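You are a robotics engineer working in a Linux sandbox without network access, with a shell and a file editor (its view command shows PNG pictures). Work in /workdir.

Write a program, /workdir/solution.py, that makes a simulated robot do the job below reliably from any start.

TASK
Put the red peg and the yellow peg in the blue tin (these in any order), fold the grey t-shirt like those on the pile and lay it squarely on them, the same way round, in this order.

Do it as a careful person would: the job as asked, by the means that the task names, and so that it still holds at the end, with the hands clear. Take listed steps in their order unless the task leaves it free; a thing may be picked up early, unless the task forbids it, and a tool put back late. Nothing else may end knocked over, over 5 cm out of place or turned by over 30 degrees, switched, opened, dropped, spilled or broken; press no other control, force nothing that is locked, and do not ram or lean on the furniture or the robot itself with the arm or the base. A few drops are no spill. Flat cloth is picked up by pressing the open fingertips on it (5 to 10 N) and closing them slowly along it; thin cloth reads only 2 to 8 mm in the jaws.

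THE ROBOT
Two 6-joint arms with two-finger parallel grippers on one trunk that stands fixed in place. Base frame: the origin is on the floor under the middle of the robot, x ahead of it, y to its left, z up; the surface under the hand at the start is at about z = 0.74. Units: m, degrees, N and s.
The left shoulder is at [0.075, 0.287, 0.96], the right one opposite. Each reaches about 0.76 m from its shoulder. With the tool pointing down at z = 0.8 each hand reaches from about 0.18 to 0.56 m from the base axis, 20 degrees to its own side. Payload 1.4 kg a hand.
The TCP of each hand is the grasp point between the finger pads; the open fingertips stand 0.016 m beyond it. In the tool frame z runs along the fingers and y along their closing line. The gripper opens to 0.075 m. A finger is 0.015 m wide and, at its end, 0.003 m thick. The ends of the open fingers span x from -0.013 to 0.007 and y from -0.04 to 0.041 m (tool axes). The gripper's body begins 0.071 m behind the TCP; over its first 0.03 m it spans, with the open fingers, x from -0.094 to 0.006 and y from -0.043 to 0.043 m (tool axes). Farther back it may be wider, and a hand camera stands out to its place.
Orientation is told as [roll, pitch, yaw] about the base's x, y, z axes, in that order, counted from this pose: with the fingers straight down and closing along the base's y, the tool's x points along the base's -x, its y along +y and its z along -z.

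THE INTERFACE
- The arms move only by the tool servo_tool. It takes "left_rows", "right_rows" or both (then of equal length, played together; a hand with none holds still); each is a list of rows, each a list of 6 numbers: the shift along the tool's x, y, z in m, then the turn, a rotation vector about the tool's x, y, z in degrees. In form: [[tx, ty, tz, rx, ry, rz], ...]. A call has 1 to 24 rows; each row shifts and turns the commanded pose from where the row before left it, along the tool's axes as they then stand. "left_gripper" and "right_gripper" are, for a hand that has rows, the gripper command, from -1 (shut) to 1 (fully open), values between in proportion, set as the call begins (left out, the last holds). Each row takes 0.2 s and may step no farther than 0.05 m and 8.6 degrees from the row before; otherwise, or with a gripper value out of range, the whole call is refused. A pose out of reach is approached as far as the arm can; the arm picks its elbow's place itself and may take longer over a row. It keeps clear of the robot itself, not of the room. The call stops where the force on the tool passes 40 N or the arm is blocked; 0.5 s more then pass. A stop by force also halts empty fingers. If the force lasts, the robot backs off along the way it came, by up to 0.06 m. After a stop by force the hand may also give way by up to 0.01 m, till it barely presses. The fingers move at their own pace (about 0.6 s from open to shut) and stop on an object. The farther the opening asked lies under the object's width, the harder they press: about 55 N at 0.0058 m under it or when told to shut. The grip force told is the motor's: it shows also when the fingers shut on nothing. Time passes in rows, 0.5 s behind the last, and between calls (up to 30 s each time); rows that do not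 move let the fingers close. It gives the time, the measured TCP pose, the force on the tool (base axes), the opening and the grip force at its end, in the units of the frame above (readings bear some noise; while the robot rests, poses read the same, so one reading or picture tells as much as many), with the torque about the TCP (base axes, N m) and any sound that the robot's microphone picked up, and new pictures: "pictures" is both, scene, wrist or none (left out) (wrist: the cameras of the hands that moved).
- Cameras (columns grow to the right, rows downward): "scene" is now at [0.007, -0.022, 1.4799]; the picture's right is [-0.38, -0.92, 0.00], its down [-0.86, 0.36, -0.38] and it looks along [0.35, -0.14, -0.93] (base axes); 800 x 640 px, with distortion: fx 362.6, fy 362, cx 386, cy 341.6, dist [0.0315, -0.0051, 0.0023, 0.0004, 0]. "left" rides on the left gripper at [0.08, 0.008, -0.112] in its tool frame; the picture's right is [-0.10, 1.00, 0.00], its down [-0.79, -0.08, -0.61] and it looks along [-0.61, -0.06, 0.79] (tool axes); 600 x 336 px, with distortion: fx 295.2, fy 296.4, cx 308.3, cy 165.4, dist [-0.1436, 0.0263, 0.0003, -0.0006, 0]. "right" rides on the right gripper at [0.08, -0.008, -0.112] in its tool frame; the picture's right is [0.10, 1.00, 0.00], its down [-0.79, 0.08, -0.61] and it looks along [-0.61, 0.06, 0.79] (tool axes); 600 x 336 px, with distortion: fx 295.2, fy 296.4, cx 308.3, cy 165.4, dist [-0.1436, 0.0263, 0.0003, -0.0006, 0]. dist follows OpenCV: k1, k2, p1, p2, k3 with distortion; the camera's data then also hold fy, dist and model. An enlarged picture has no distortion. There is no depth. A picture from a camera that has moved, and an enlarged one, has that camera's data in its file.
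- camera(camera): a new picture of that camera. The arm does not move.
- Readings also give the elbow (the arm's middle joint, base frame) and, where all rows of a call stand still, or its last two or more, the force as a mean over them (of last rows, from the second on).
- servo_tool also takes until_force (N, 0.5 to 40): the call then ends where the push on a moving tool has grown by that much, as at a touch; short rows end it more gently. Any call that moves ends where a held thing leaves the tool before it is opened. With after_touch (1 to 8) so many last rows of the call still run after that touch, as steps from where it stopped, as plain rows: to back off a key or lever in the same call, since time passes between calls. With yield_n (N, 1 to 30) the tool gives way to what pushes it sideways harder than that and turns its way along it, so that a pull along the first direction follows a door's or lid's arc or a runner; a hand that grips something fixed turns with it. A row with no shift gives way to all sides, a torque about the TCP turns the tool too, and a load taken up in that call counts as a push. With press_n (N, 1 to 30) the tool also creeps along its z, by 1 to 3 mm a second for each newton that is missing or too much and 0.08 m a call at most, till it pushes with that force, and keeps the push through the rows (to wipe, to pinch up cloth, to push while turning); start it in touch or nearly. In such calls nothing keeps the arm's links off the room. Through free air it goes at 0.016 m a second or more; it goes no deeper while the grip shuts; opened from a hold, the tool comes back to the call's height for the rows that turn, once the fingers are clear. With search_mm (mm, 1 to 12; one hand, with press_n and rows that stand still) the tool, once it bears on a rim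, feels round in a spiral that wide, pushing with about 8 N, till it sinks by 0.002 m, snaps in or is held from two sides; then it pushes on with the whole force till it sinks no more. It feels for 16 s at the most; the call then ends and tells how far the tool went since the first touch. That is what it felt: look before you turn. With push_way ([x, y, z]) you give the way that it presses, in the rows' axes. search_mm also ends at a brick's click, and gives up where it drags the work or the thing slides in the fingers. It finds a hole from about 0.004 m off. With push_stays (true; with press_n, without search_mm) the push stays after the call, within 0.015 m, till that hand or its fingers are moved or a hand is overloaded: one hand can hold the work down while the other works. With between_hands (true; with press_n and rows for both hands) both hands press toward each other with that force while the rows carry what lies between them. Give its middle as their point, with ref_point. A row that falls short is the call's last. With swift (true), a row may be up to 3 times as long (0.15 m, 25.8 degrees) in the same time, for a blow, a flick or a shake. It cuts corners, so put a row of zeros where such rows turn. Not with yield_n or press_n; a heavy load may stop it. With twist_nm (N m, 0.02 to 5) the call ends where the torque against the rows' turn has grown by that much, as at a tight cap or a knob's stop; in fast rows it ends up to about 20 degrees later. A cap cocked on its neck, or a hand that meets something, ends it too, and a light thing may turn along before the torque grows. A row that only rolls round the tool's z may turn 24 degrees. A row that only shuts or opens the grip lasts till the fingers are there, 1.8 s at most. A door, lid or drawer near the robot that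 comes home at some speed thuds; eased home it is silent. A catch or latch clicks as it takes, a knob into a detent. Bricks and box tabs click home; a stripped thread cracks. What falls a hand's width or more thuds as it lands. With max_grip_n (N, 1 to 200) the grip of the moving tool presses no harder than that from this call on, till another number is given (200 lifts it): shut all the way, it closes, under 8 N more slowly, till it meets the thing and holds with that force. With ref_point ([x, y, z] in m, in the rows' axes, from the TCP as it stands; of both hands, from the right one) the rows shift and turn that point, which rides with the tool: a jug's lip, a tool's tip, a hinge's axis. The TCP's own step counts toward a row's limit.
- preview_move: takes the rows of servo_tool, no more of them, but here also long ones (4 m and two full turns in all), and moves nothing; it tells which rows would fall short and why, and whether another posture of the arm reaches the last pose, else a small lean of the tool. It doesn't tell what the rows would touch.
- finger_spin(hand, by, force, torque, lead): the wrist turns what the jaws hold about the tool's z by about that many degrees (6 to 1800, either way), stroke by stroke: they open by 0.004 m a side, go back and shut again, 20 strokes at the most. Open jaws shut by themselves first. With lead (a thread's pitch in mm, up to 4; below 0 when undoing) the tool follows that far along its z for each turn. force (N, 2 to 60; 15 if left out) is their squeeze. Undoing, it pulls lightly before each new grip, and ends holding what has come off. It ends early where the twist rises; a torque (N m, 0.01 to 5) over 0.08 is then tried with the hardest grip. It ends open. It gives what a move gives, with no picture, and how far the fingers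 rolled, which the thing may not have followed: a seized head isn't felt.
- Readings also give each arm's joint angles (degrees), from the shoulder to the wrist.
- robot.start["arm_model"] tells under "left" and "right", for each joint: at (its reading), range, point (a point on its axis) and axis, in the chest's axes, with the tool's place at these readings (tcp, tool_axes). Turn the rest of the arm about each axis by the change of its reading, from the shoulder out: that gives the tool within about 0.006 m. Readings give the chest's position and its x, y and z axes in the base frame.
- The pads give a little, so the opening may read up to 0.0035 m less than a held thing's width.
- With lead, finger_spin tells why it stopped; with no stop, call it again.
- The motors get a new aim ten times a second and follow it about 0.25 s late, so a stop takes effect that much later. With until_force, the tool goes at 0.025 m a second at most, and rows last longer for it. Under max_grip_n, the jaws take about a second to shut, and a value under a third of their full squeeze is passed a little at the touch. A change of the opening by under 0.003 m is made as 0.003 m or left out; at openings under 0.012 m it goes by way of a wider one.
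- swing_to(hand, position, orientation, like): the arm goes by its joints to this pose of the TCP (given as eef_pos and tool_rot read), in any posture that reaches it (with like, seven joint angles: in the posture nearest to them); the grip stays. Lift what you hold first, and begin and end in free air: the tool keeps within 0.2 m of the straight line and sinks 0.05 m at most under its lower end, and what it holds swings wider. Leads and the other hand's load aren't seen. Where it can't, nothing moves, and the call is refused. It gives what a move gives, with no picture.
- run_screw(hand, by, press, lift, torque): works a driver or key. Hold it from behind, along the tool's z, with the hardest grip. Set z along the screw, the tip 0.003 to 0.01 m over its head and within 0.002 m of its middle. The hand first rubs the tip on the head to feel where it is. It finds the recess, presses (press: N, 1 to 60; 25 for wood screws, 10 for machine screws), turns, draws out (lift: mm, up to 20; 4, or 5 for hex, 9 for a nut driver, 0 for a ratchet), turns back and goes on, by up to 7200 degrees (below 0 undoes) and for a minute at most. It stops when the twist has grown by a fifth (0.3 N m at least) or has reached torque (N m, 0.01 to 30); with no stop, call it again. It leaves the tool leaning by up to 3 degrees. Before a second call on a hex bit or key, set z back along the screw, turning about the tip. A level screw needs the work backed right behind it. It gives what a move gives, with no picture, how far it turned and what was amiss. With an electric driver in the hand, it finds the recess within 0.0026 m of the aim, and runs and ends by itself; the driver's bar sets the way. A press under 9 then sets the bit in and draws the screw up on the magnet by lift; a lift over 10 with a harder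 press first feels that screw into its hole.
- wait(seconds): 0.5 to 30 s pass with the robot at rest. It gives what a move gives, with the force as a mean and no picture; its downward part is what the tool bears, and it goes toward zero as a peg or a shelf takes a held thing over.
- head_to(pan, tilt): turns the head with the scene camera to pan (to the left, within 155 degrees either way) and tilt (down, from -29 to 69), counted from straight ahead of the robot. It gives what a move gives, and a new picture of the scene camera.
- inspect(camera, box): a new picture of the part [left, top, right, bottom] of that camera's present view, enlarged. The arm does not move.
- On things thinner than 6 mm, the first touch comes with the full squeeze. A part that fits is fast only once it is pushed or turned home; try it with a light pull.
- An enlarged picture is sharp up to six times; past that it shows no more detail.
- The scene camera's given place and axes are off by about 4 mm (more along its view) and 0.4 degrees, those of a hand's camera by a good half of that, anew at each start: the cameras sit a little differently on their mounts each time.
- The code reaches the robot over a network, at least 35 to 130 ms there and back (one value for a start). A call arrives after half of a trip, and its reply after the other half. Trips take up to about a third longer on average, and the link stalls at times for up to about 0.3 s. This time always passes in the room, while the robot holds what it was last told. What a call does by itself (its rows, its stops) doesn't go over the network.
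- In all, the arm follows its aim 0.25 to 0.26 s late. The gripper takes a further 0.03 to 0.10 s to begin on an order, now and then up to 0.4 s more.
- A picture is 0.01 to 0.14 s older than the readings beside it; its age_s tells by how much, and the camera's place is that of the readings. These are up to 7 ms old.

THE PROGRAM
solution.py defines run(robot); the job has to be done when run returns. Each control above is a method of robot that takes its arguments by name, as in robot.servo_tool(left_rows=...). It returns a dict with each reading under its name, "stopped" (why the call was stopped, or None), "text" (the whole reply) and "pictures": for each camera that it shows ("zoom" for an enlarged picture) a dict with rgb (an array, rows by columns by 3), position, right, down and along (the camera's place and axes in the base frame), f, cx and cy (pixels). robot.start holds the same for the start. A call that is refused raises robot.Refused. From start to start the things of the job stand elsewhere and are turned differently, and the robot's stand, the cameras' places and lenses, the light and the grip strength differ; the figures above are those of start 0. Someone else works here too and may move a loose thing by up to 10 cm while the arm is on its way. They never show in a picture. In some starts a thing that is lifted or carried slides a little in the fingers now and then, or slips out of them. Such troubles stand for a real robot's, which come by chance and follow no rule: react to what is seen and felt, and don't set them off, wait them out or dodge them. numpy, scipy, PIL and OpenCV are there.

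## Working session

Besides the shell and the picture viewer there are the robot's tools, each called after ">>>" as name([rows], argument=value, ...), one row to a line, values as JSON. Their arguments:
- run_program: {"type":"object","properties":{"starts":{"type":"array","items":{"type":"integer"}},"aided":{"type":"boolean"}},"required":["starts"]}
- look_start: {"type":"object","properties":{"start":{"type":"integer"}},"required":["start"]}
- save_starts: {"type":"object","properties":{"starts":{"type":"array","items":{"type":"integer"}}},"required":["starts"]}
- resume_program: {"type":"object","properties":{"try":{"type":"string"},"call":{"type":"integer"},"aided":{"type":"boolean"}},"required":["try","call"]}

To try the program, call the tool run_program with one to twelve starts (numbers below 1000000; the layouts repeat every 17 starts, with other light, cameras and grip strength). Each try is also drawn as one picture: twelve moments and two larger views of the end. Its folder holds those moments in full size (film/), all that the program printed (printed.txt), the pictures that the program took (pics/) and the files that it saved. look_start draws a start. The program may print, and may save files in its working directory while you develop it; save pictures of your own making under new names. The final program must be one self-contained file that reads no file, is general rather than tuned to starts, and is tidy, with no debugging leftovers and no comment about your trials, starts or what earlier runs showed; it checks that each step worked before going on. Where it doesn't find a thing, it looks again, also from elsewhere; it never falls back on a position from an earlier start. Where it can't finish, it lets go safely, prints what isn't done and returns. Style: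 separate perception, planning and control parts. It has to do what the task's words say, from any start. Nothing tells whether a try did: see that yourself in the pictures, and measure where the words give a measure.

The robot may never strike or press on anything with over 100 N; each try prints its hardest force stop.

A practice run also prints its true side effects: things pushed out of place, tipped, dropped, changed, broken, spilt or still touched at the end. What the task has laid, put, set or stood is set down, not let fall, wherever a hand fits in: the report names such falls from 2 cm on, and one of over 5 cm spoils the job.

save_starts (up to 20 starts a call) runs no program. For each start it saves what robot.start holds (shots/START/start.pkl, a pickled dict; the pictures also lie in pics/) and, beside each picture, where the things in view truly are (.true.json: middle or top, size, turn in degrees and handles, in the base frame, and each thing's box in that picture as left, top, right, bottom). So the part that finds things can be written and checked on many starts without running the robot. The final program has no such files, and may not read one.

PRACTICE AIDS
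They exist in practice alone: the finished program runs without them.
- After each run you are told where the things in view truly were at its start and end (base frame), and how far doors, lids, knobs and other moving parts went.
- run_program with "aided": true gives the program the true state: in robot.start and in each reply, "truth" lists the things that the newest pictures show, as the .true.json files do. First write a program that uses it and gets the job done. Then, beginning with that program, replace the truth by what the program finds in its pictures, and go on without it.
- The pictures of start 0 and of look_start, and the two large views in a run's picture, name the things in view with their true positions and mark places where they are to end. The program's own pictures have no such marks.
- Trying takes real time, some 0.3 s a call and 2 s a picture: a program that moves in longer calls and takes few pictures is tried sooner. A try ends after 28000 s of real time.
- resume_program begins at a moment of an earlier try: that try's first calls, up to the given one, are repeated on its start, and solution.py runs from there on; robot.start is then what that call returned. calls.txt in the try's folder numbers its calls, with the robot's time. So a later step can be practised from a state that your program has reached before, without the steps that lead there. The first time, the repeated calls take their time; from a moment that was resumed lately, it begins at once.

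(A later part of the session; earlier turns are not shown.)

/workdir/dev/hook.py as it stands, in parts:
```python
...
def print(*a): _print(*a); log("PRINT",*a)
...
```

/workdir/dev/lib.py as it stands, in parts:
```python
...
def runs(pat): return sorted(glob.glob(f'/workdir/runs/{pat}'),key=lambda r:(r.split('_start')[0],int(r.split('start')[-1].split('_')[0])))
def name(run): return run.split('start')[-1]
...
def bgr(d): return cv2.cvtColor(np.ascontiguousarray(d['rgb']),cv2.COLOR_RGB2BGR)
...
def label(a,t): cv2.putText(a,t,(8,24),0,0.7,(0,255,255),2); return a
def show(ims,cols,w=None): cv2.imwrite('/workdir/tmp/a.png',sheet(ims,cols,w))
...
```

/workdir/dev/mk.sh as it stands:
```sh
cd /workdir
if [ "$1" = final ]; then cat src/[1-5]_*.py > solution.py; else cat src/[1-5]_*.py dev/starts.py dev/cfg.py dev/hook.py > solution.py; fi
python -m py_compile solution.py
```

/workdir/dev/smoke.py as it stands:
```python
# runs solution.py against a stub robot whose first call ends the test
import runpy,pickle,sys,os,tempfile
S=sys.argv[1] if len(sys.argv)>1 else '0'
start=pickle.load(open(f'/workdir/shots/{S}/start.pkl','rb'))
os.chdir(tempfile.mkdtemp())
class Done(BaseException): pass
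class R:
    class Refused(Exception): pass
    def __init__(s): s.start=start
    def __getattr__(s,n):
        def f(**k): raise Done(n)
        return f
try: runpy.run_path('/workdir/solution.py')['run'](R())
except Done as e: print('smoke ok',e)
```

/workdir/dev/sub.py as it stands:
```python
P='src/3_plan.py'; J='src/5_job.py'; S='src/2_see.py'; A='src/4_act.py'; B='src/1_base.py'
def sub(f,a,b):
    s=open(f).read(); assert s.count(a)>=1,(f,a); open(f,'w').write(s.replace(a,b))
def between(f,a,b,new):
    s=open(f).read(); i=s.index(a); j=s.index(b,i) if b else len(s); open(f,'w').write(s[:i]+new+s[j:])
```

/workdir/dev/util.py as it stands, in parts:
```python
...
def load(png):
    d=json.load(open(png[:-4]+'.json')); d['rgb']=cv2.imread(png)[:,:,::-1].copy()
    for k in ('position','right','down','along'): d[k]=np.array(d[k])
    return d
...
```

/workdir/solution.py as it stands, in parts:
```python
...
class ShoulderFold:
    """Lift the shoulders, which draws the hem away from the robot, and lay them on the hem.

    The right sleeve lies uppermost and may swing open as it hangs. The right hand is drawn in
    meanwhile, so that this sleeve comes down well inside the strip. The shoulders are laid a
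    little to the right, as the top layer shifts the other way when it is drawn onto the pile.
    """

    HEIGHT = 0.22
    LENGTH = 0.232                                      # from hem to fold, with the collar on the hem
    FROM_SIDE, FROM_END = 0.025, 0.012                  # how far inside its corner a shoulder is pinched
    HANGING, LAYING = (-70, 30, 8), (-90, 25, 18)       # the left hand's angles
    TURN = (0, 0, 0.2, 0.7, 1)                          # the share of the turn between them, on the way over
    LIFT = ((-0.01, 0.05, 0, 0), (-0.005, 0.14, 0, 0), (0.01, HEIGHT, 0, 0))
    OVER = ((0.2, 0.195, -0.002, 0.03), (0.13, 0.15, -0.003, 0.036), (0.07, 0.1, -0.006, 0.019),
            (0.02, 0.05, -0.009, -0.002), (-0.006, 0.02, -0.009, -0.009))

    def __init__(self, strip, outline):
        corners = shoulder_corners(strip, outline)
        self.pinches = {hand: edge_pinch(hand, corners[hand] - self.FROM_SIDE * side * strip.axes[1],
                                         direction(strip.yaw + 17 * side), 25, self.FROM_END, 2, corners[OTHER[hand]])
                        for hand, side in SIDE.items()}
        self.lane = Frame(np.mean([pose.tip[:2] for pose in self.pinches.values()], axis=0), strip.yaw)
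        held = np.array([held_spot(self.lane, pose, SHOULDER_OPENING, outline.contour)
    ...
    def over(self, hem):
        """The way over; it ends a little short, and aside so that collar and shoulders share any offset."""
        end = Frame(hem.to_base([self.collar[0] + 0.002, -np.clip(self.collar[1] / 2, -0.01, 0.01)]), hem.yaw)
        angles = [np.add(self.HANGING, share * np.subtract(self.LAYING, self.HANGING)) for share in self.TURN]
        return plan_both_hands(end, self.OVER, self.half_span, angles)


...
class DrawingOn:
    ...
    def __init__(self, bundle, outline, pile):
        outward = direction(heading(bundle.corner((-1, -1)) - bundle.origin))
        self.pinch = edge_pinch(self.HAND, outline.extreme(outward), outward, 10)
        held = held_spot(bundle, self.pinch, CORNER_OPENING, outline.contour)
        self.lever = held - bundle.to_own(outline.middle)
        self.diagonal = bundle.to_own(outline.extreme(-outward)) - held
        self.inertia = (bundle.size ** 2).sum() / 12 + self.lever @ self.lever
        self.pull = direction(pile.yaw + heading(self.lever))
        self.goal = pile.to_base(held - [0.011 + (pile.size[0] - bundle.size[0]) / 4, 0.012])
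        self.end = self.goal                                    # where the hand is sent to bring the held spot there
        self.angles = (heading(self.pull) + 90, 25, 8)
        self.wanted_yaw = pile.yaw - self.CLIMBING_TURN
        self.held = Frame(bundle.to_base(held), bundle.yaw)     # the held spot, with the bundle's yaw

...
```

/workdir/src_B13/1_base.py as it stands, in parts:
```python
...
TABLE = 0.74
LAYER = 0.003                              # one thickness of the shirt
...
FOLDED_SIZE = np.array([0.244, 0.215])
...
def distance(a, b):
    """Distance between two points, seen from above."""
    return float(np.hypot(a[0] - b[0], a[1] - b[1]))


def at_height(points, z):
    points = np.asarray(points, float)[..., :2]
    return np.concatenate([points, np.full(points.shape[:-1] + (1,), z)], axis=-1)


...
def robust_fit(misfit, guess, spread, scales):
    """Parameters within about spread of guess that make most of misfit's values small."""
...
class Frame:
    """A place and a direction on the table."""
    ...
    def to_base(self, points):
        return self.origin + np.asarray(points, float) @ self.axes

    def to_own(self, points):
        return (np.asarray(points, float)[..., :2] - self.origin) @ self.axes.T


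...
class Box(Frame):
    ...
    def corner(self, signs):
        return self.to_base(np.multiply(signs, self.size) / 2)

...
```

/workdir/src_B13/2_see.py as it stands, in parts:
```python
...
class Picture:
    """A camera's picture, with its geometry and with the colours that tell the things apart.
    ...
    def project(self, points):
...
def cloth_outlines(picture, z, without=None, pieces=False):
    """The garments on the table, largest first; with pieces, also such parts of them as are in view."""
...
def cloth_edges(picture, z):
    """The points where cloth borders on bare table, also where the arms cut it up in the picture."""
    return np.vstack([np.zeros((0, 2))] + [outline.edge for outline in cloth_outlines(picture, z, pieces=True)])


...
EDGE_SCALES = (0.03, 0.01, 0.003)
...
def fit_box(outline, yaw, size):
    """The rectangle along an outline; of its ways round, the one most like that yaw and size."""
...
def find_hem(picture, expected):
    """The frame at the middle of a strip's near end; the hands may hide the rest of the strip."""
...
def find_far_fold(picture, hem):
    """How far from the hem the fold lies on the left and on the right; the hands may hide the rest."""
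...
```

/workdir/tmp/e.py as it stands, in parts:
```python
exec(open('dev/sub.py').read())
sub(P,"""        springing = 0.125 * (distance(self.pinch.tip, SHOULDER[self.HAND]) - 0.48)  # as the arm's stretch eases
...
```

```bash
cd /workdir && cat > dev/farfold.py <<'EOF'
# replay of the shoulder fold's glances
exec(open('/workdir/dev/lib.py').read())
ims=[]; res=0.0011; half=0.17
num=lambda f:int(f.split('/')[-1][:3])
for r in [r for p in sys.argv[1:] for r in runs(p)]:
    files=sorted(glob.glob(r+'/pics/*zoom.png'))
    hands=sorted(glob.glob(r+'/pics/*_right.png')); lefts=sorted(glob.glob(r+'/pics/*_left.png'))
    last=max(num(lefts[-1]),[num(f) for f in hands if num(f)<num(lefts[-1])+25][-1])
    c=[f for f in files if num(f)>last]
    k=[i for i in range(len(c)-1) if num(c[i+1])==num(c[i])+1][0]
    p=Picture(load(c[k+1])); z=TABLE+3*LAYER
    b=fit_box(min(cloth_outlines(p,z),key=lambda o:distance(o.middle,[0.4,-0.03])),180,FOLDED_SIZE)
    laidhem=Frame(b.corner((1,0)),b.yaw-180)
    hem=find_hem(Picture(load(c[0])),laidhem)
    out=[np.round(1000*(find_far_fold(Picture(load(f)),hem)-0.232)) if find_far_fold(Picture(load(f)),hem) is not None else None for f in c[1:k]]
    after=find_far_fold(p,hem)
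    print(name(r),[num(f) for f in c[:k+2]],'hem x %.3f'%hem.origin[0],'hem moved',np.round(1000*hem.to_own(laidhem.origin)),'excess',out,'after',np.round(1000*(after-0.232)),'len',round(1000*b.size[0]))
    d=load(c[k-1]); p=Picture(d)
    g=np.arange(half,-half,-res); V_,U_=np.meshgrid(g,g)
    uv=np.float32(p.project(at_height(b.to_base(np.stack([U_,V_],-1)),z)))
    im=cv2.remap(bgr(d),uv[...,0],uv[...,1],cv2.INTER_LINEAR)
    im=np.uint8(np.clip(im*(235./max(np.percentile(im,99.3),1)),0,255))
    a,bb=FOLDED_SIZE/2; cv2.rectangle(im,(int((half-bb)/res),int((half-a)/res)),(int((half+bb)/res),int((half+a)/res)),(0,0,255),1)
    ims.append(label(im,name(r)))
show(ims[:12],4)
EOF
python dev/farfold.py '065_start*' '061_start*'
```

```text
212 [207, 210, 212, 218, 219] hem x 0.251 hem moved [-12.  -5.] excess [array([16., 17.]), array([-7.,  1.])] after [-5.  1.] len 243
213 [185, 188, 192, 197, 198] hem x 0.270 hem moved [-49.  -8.] excess [array([13., 17.]), array([-14., -13.])] after [-38. -18.] len 252
214 [190, 193, 197, 202, 203] hem x 0.273 hem moved [-30.  -5.] excess [array([12., 17.]), array([ -8., -14.])] after [-10. -14.] len 250
215 [194, 197, 200, 206, 207] hem x 0.273 hem moved [-20.   7.] excess [array([ 5., 18.]), array([ -3., -15.])] after [ -1. -13.] len 244
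216 [186, 189, 192, 198, 199] hem x 0.274 hem moved [-10.   0.] excess [array([ 6., 16.]), array([ 3., -3.])] after [ 5. -2.] len 243
227 [191, 195, 198, 205, 206] hem x 0.273 hem moved [-22.  -2.] excess [array([11.,  8.]), array([0., 4.])] after [-10.  -4.] len 247
228 [200, 204, 207, 213, 214] hem x 0.279 hem moved [-32.  -7.] excess [array([ 3., 17.]), array([6., 6.])] after [-19. -10.] len 249
229 [201, 204, 208, 213, 214] hem x 0.283 hem moved [-5. -1.] excess [array([-4., 15.]), array([-0.,  3.])] after [ 4. -2.] len 238
230 [199, 203, 205, 210, 211] hem x 0.285 hem moved [-25.  -5.] excess [array([10.,  5.]), array([-4.,  2.])] after [-18.  -3.] len 246
231 [189, 192, 194, 200, 201] hem x 0.276 hem moved [-20.   4.] excess [array([ 3., 12.]), array([-1., -4.])] after [ -7. -12.] len 243
232 [192, 195, 198, 204, 205] hem x 0.271 hem moved [-22.   2.] excess [array([ 4., 17.]), array([-1., -9.])] after [-5. -8.] len 247
233 [187, 190, 192, 198, 199] hem x 0.276 hem moved [-17.  -3.] excess [array([17., 14.]), array([-9., -4.])] after [-9. -2.] len 243
200 [197, 200, 203, 209, 210] hem x 0.268 hem moved [-33.  -2.] excess [array([ 9., 10.]), array([-1.,  2.])] after [ -7. -28.] len 245
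201 [186, 190, 193, 199, 200] hem x 0.269 hem moved [-24.  -4.] excess [array([10., 25.]), array([-9., -9.])] after [-3. -7.] len 251
202 [187, 190, 194, 199, 200] hem x 0.260 hem moved [-8.  1.] excess [array([-1., 18.]), array([1., 2.])] after [3. 5.] len 244
203 [223, 226, 228, 234, 235] hem x 0.285 hem moved [-8. -0.] excess [array([-1., 15.]), array([ 1., -3.])] after [2. 0.] len 241
204 [198, 201, 204, 210, 211] hem x 0.275 hem moved [-11.   0.] excess [array([-5., 22.]), array([-1., -0.])] after [-1.  0.] len 243
205 [202, 205, 208, 215, 216] hem x 0.284 hem moved [-43.  -4.] excess [array([8., 7.]), array([2., 8.])] after [-31. -33.] len 242
206 [201, 204, 207, 213, 214] hem x 0.273 hem moved [-49.  -8.] excess [array([21., 12.]), array([-19.,  -8.])] after [-23. -28.] len 256
207 [210, 213, 215, 221, 222] hem x 0.284 hem moved [-18.   1.] excess [array([ 3., 22.]), array([ -1., -11.])] after [-0. -9.] len 246
208 [196, 200, 203, 208, 209] hem x 0.274 hem moved [-27.  -1.] excess [array([ 7., 17.]), array([ -5., -14.])] after [ -7. -14.] len 248
209 [188, 192, 195, 200, 201] hem x 0.276 hem moved [-30.  -3.] excess [array([20., 10.]), array([-11.,   3.])] after [-11. -13.] len 250
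210 [230, 233, 236, 242, 243] hem x 0.267 hem moved [-14.   4.] excess [array([ 8., 17.]), array([ 2., -7.])] after [ 3. -5.] len 245
211 [220, 223, 229, 230] hem x 0.281 hem moved [-28.  -2.] excess [array([-4., -4.])] after [-20. -26.] len 236
```

View /workdir/tmp/a.png

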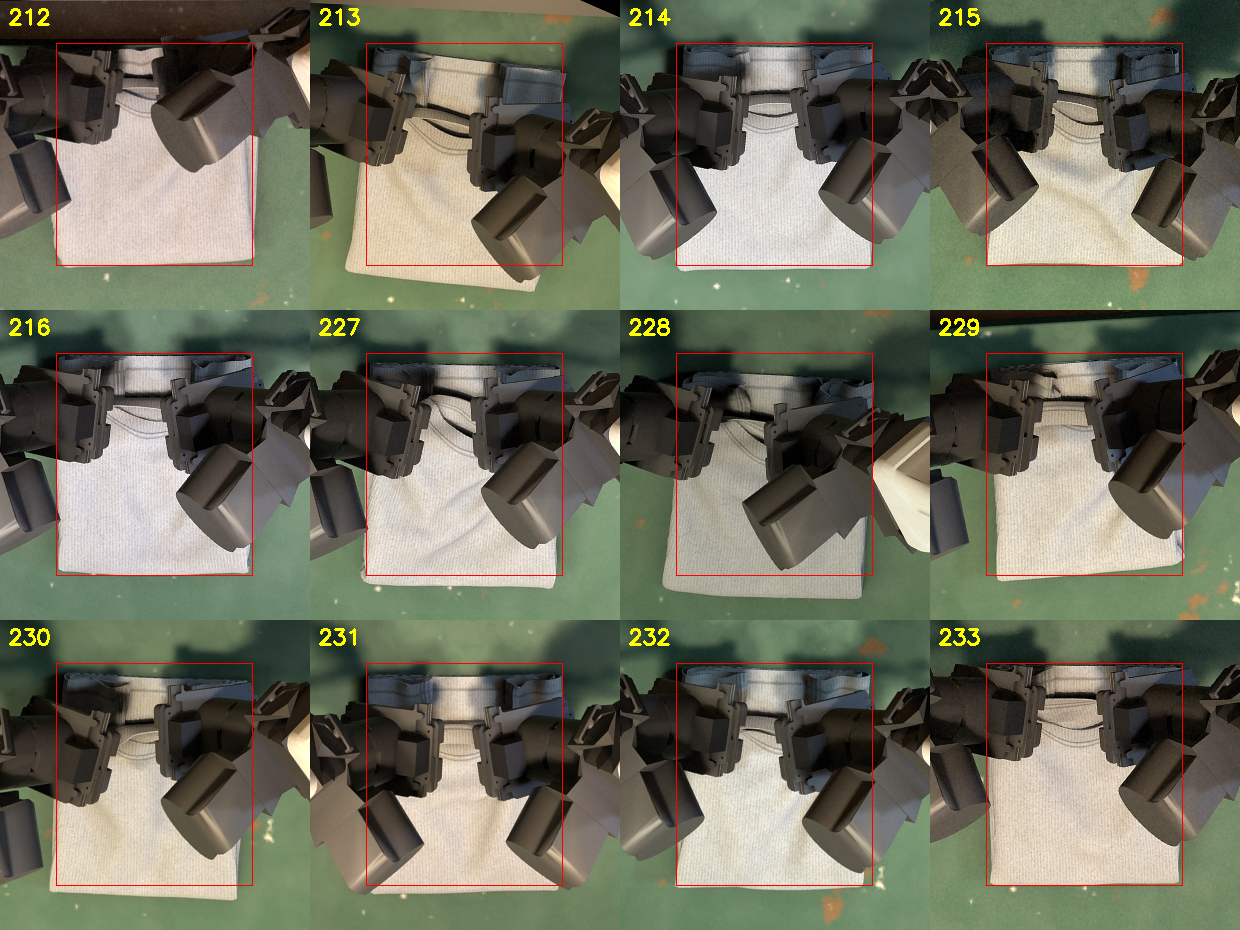

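```bash
cd /workdir && cat > dev/farfold.py <<'EOF'
# replay of the shoulder fold's glances
exec(open('/workdir/dev/lib.py').read())
ims=[]; res=0.0011; half=0.17; T=[]
num=lambda f:int(f.split('/')[-1][:3])
def near_end(p,hem):
    pts=hem.to_own(cloth_edges(p,TABLE+2*LAYER))
    u,v=pts[(np.abs(pts-[-0.01,0])<[0.045,0.09]).all(axis=1)].T
    if len(u)<15: return np.full(2,np.nan)
    return robust_fit(lambda ends: np.interp(-v,[-0.09,0.09],ends)-u,[np.percentile(u,30)]*2,[0.03]*2,EDGE_SCALES)
for r in [r for p in sys.argv[1:] for r in runs(p)]:
    files=sorted(glob.glob(r+'/pics/*zoom.png'))
    hands=sorted(glob.glob(r+'/pics/*_right.png')); lefts=sorted(glob.glob(r+'/pics/*_left.png'))
    last=max(num(lefts[-1]),[num(f) for f in hands if num(f)<num(lefts[-1])+25][-1])
    c=[f for f in files if num(f)>last]
    k=[i for i in range(len(c)-1) if num(c[i+1])==num(c[i])+1][0]
    p=Picture(load(c[k+1])); z=TABLE+3*LAYER
    b=fit_box(min(cloth_outlines(p,z),key=lambda o:distance(o.middle,[0.4,-0.03])),180,FOLDED_SIZE)
    laidhem=Frame(b.corner((1,0)),b.yaw-180)
    hem=find_hem(Picture(load(c[0])),laidhem)
    o=''
    for f in c[1:k]+[c[k+1]]:
        p=Picture(load(f)); far=find_far_fold(p,hem); near=near_end(p,hem)
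        far=np.full(2,np.nan) if far is None else far
        o+=f" | hem {np.round(1000*near)} len {np.round(1000*(far-near))}"
        if f==c[1]: T.append(1000*np.r_[near,far-near,b.size[0]])
    print(name(r),o,'box',round(1000*b.size[0]))
    d=load(c[1]); p=Picture(d)
    g=np.arange(half,-half,-res); V_,U_=np.meshgrid(g,g)
    uv=np.float32(p.project(at_height(hem.to_base(np.stack([U_+0.122,V_],-1)),z)))
    im=cv2.remap(bgr(d),uv[...,0],uv[...,1],cv2.INTER_LINEAR)
    im=np.uint8(np.clip(im*(235./max(np.percentile(im,99.3),1)),0,255))
    a,bb=FOLDED_SIZE/2; cv2.rectangle(im,(int((half-bb)/res),int((half-a)/res)),(int((half+bb)/res),int((half+a)/res)),(0,0,255),1)
    ims.append(label(im,name(r)))
print(np.nanmean(T,0),np.nanstd(T,0))
show(ims[:12],4)
EOF
python dev/farfold.py '065_start*' '061_start*'
```

```text
212  | hem [-2.  1.] len [249. 249.] | hem [nan nan] len [nan nan] | hem [-13. -11.] len [240. 244.] box 243
213  | hem [-2. -2.] len [247. 251.] | hem [-27. -30.] len [246. 249.] | hem [-58. -41.] len [252. 255.] box 252
214  | hem [ 0. -1.] len [244. 249.] | hem [-19. -28.] len [243. 246.] | hem [-25. -33.] len [247. 251.] box 250
215  | hem [-5. -1.] len [243. 251.] | hem [-11. -21.] len [240. 238.] | hem [-15. -23.] len [247. 242.] box 244
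216  | hem [-0. -0.] len [239. 249.] | hem [ -4. -12.] len [240. 241.] | hem [ -5. -12.] len [242. 243.] box 243
227  | hem [-1.  1.] len [244. 239.] | hem [-10.  -7.] len [242. 244.] | hem [-26. -17.] len [248. 245.] box 247
228  | hem [-4.  2.] len [239. 247.] | hem [-2. -9.] len [240. 247.] | hem [-36. -27.] len [248. 249.] box 249
229  | hem [-3. 10.] len [231. 237.] | hem [1. 0.] len [231. 235.] | hem [  3. -10.] len [233. 241.] box 238
230  | hem [-1. -3.] len [243. 239.] | hem [-11.  -7.] len [239. 241.] | hem [-33. -16.] len [247. 245.] box 246
231  | hem [-1.  3.] len [236. 241.] | hem [ -3. -12.] len [234. 240.] | hem [-14. -25.] len [239. 245.] box 243
232  | hem [-7.  0.] len [243. 249.] | hem [-10. -19.] len [241. 242.] | hem [-20. -22.] len [247. 246.] box 247
233  | hem [-5. -3.] len [254. 250.] | hem [-16. -15.] len [239. 242.] | hem [-16. -16.] len [239. 246.] box 243
200  | hem [-2.  1.] len [243. 241.] | hem [-12.  -8.] len [243. 241.] | hem [-22. -43.] len [246. 247.] box 245
201  | hem [-2.  1.] len [244. 255.] | hem [-22. -24.] len [245. 248.] | hem [-21. -25.] len [250. 250.] box 251
202  | hem [-2.  1.] len [233. 249.] | hem [ 0. -7.] len [232. 242.] | hem [-4. -9.] len [239. 246.] box 244
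203  | hem [-2.  1.] len [233. 246.] | hem [-2. -5.] len [235. 233.] | hem [-8. -7.] len [242. 239.] box 241
204  | hem [-5.  4.] len [232. 250.] | hem [ -2. -12.] len [233. 243.] | hem [ -6. -14.] len [237. 246.] box 243
205  | hem [-2. -1.] len [242. 240.] | hem [-9.  1.] len [243. 239.] | hem [-43. -42.] len [243. 241.] box 242
206  | hem [-6. -5.] len [259. 248.] | hem [-46. -20.] len [259. 244.] | hem [-51. -46.] len [260. 250.] box 256
207  | hem [-5.  1.] len [240. 253.] | hem [ -9. -20.] len [241. 242.] | hem [-14. -21.] len [246. 244.] box 246
208  | hem [2. 1.] len [237. 248.] | hem [-10. -26.] len [238. 244.] | hem [-20. -32.] len [245. 249.] box 248
209  | hem [-8. -4.] len [260. 245.] | hem [-20. -13.] len [241. 248.] | hem [-27. -31.] len [248. 250.] box 250
210  | hem [ 2. -0.] len [238. 249.] | hem [ -5. -18.] len [239. 242.] | hem [ -9. -18.] len [245. 245.] box 245
211  | hem [-2. -1.] len [230. 230.] | hem [-27. -27.] len [239. 232.] box 236
[ -2.425   0.263 241.63  246.118 245.474] [2.555 2.928 7.865 5.792 4.279]
```

View /workdir/tmp/a.png

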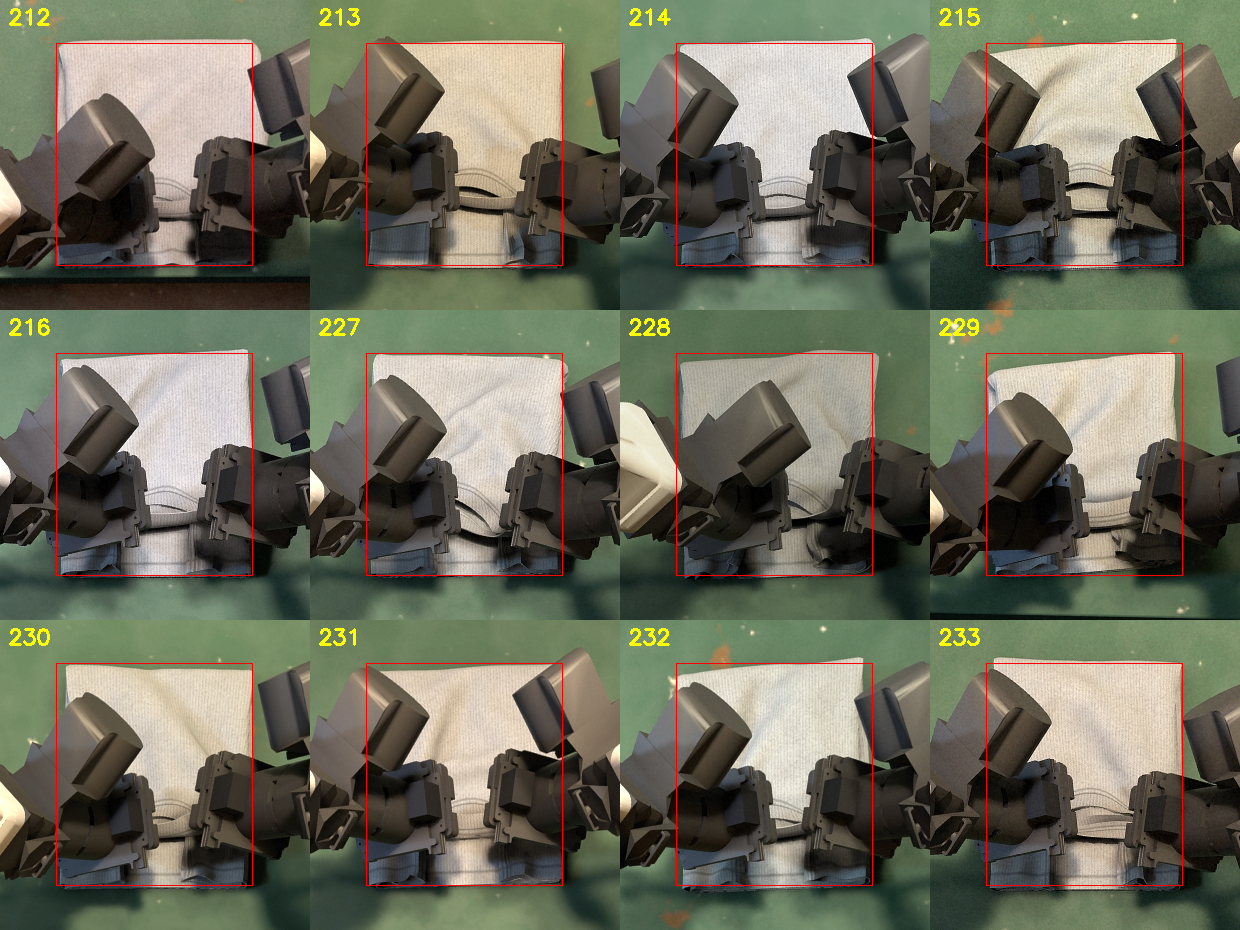

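```bash
cd /workdir && python - <<'EOF'
exec(open('dev/sub.py').read())
sub(P,'''    The right sleeve lies uppermost and may swing open as it hangs. The right hand is drawn in
    meanwhile, so that this sleeve comes down well inside the strip. The shoulders are laid a
    little to the right, as the top layer shifts the other way when it is drawn onto the pile.
''','''    The right sleeve lies uppermost and may swing open as it hangs. The right hand is drawn in
    meanwhile, so that this sleeve comes down well inside the strip. The shoulders are laid a
    little far and to the right, as the top layer shifts back when it is drawn onto the pile.
''')
sub(P,'''    OVER = ((0.2, 0.195, -0.002, 0.03), (0.13, 0.15, -0.003, 0.036), (0.07, 0.1, -0.006, 0.019),
            (0.02, 0.05, -0.009, -0.002), (-0.006, 0.02, -0.009, -0.009))''',
'''    OVER = ((0.19, 0.195, -0.003, 0.03), (0.115, 0.15, -0.005, 0.035), (0.054, 0.1, -0.009, 0.017),
            (0.004, 0.05, -0.012, -0.005), (-0.022, 0.02, -0.012, -0.012))''')
sub(P,'''        """The way over; it ends a little short, and aside so that collar and shoulders share any offset."""
        end = Frame(hem.to_base([self.collar[0] + 0.002, -np.clip''','''        """The way over; it ends aside so that collar and shoulders share any offset."""
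        end = Frame(hem.to_base([self.collar[0], -np.clip''')
sub(P,'bundle.size[0]) / 4, 0.012])','bundle.size[0]) / 4, 0.008])')
EOF
sh dev/mk.sh final && python dev/smoke.py 7 | tail -5; diff solution.py tmp/solution_065.py
```

```text
smoke ok servo_tool
1188c1188
<     little far and to the right, as the top layer shifts back when it is drawn onto the pile.
---
>     little to the right, as the top layer shifts the other way when it is drawn onto the pile.
1197,1198c1197,1198
<     OVER = ((0.19, 0.195, -0.003, 0.03), (0.115, 0.15, -0.005, 0.035), (0.054, 0.1, -0.009, 0.017),
<             (0.004, 0.05, -0.012, -0.005), (-0.022, 0.02, -0.012, -0.012))
---
>     OVER = ((0.2, 0.195, -0.002, 0.03), (0.13, 0.15, -0.003, 0.036), (0.07, 0.1, -0.006, 0.019),
>             (0.02, 0.05, -0.009, -0.002), (-0.006, 0.02, -0.009, -0.009))
1222,1223c1222,1223
<         """The way over; it ends aside so that collar and shoulders share any offset."""
<         end = Frame(hem.to_base([self.collar[0], -np.clip(self.collar[1] / 2, -0.01, 0.01)]), hem.yaw)
---
>         """The way over; it ends a little short, and aside so that collar and shoulders share any offset."""
>         end = Frame(hem.to_base([self.collar[0] + 0.002, -np.clip(self.collar[1] / 2, -0.01, 0.01)]), hem.yaw)
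1275c1275
<         self.goal = pile.to_base(held - [0.011 + (pile.size[0] - bundle.size[0]) / 4, 0.008])
---
>         self.goal = pile.to_base(held - [0.011 + (pile.size[0] - bundle.size[0]) / 4, 0.012])
```

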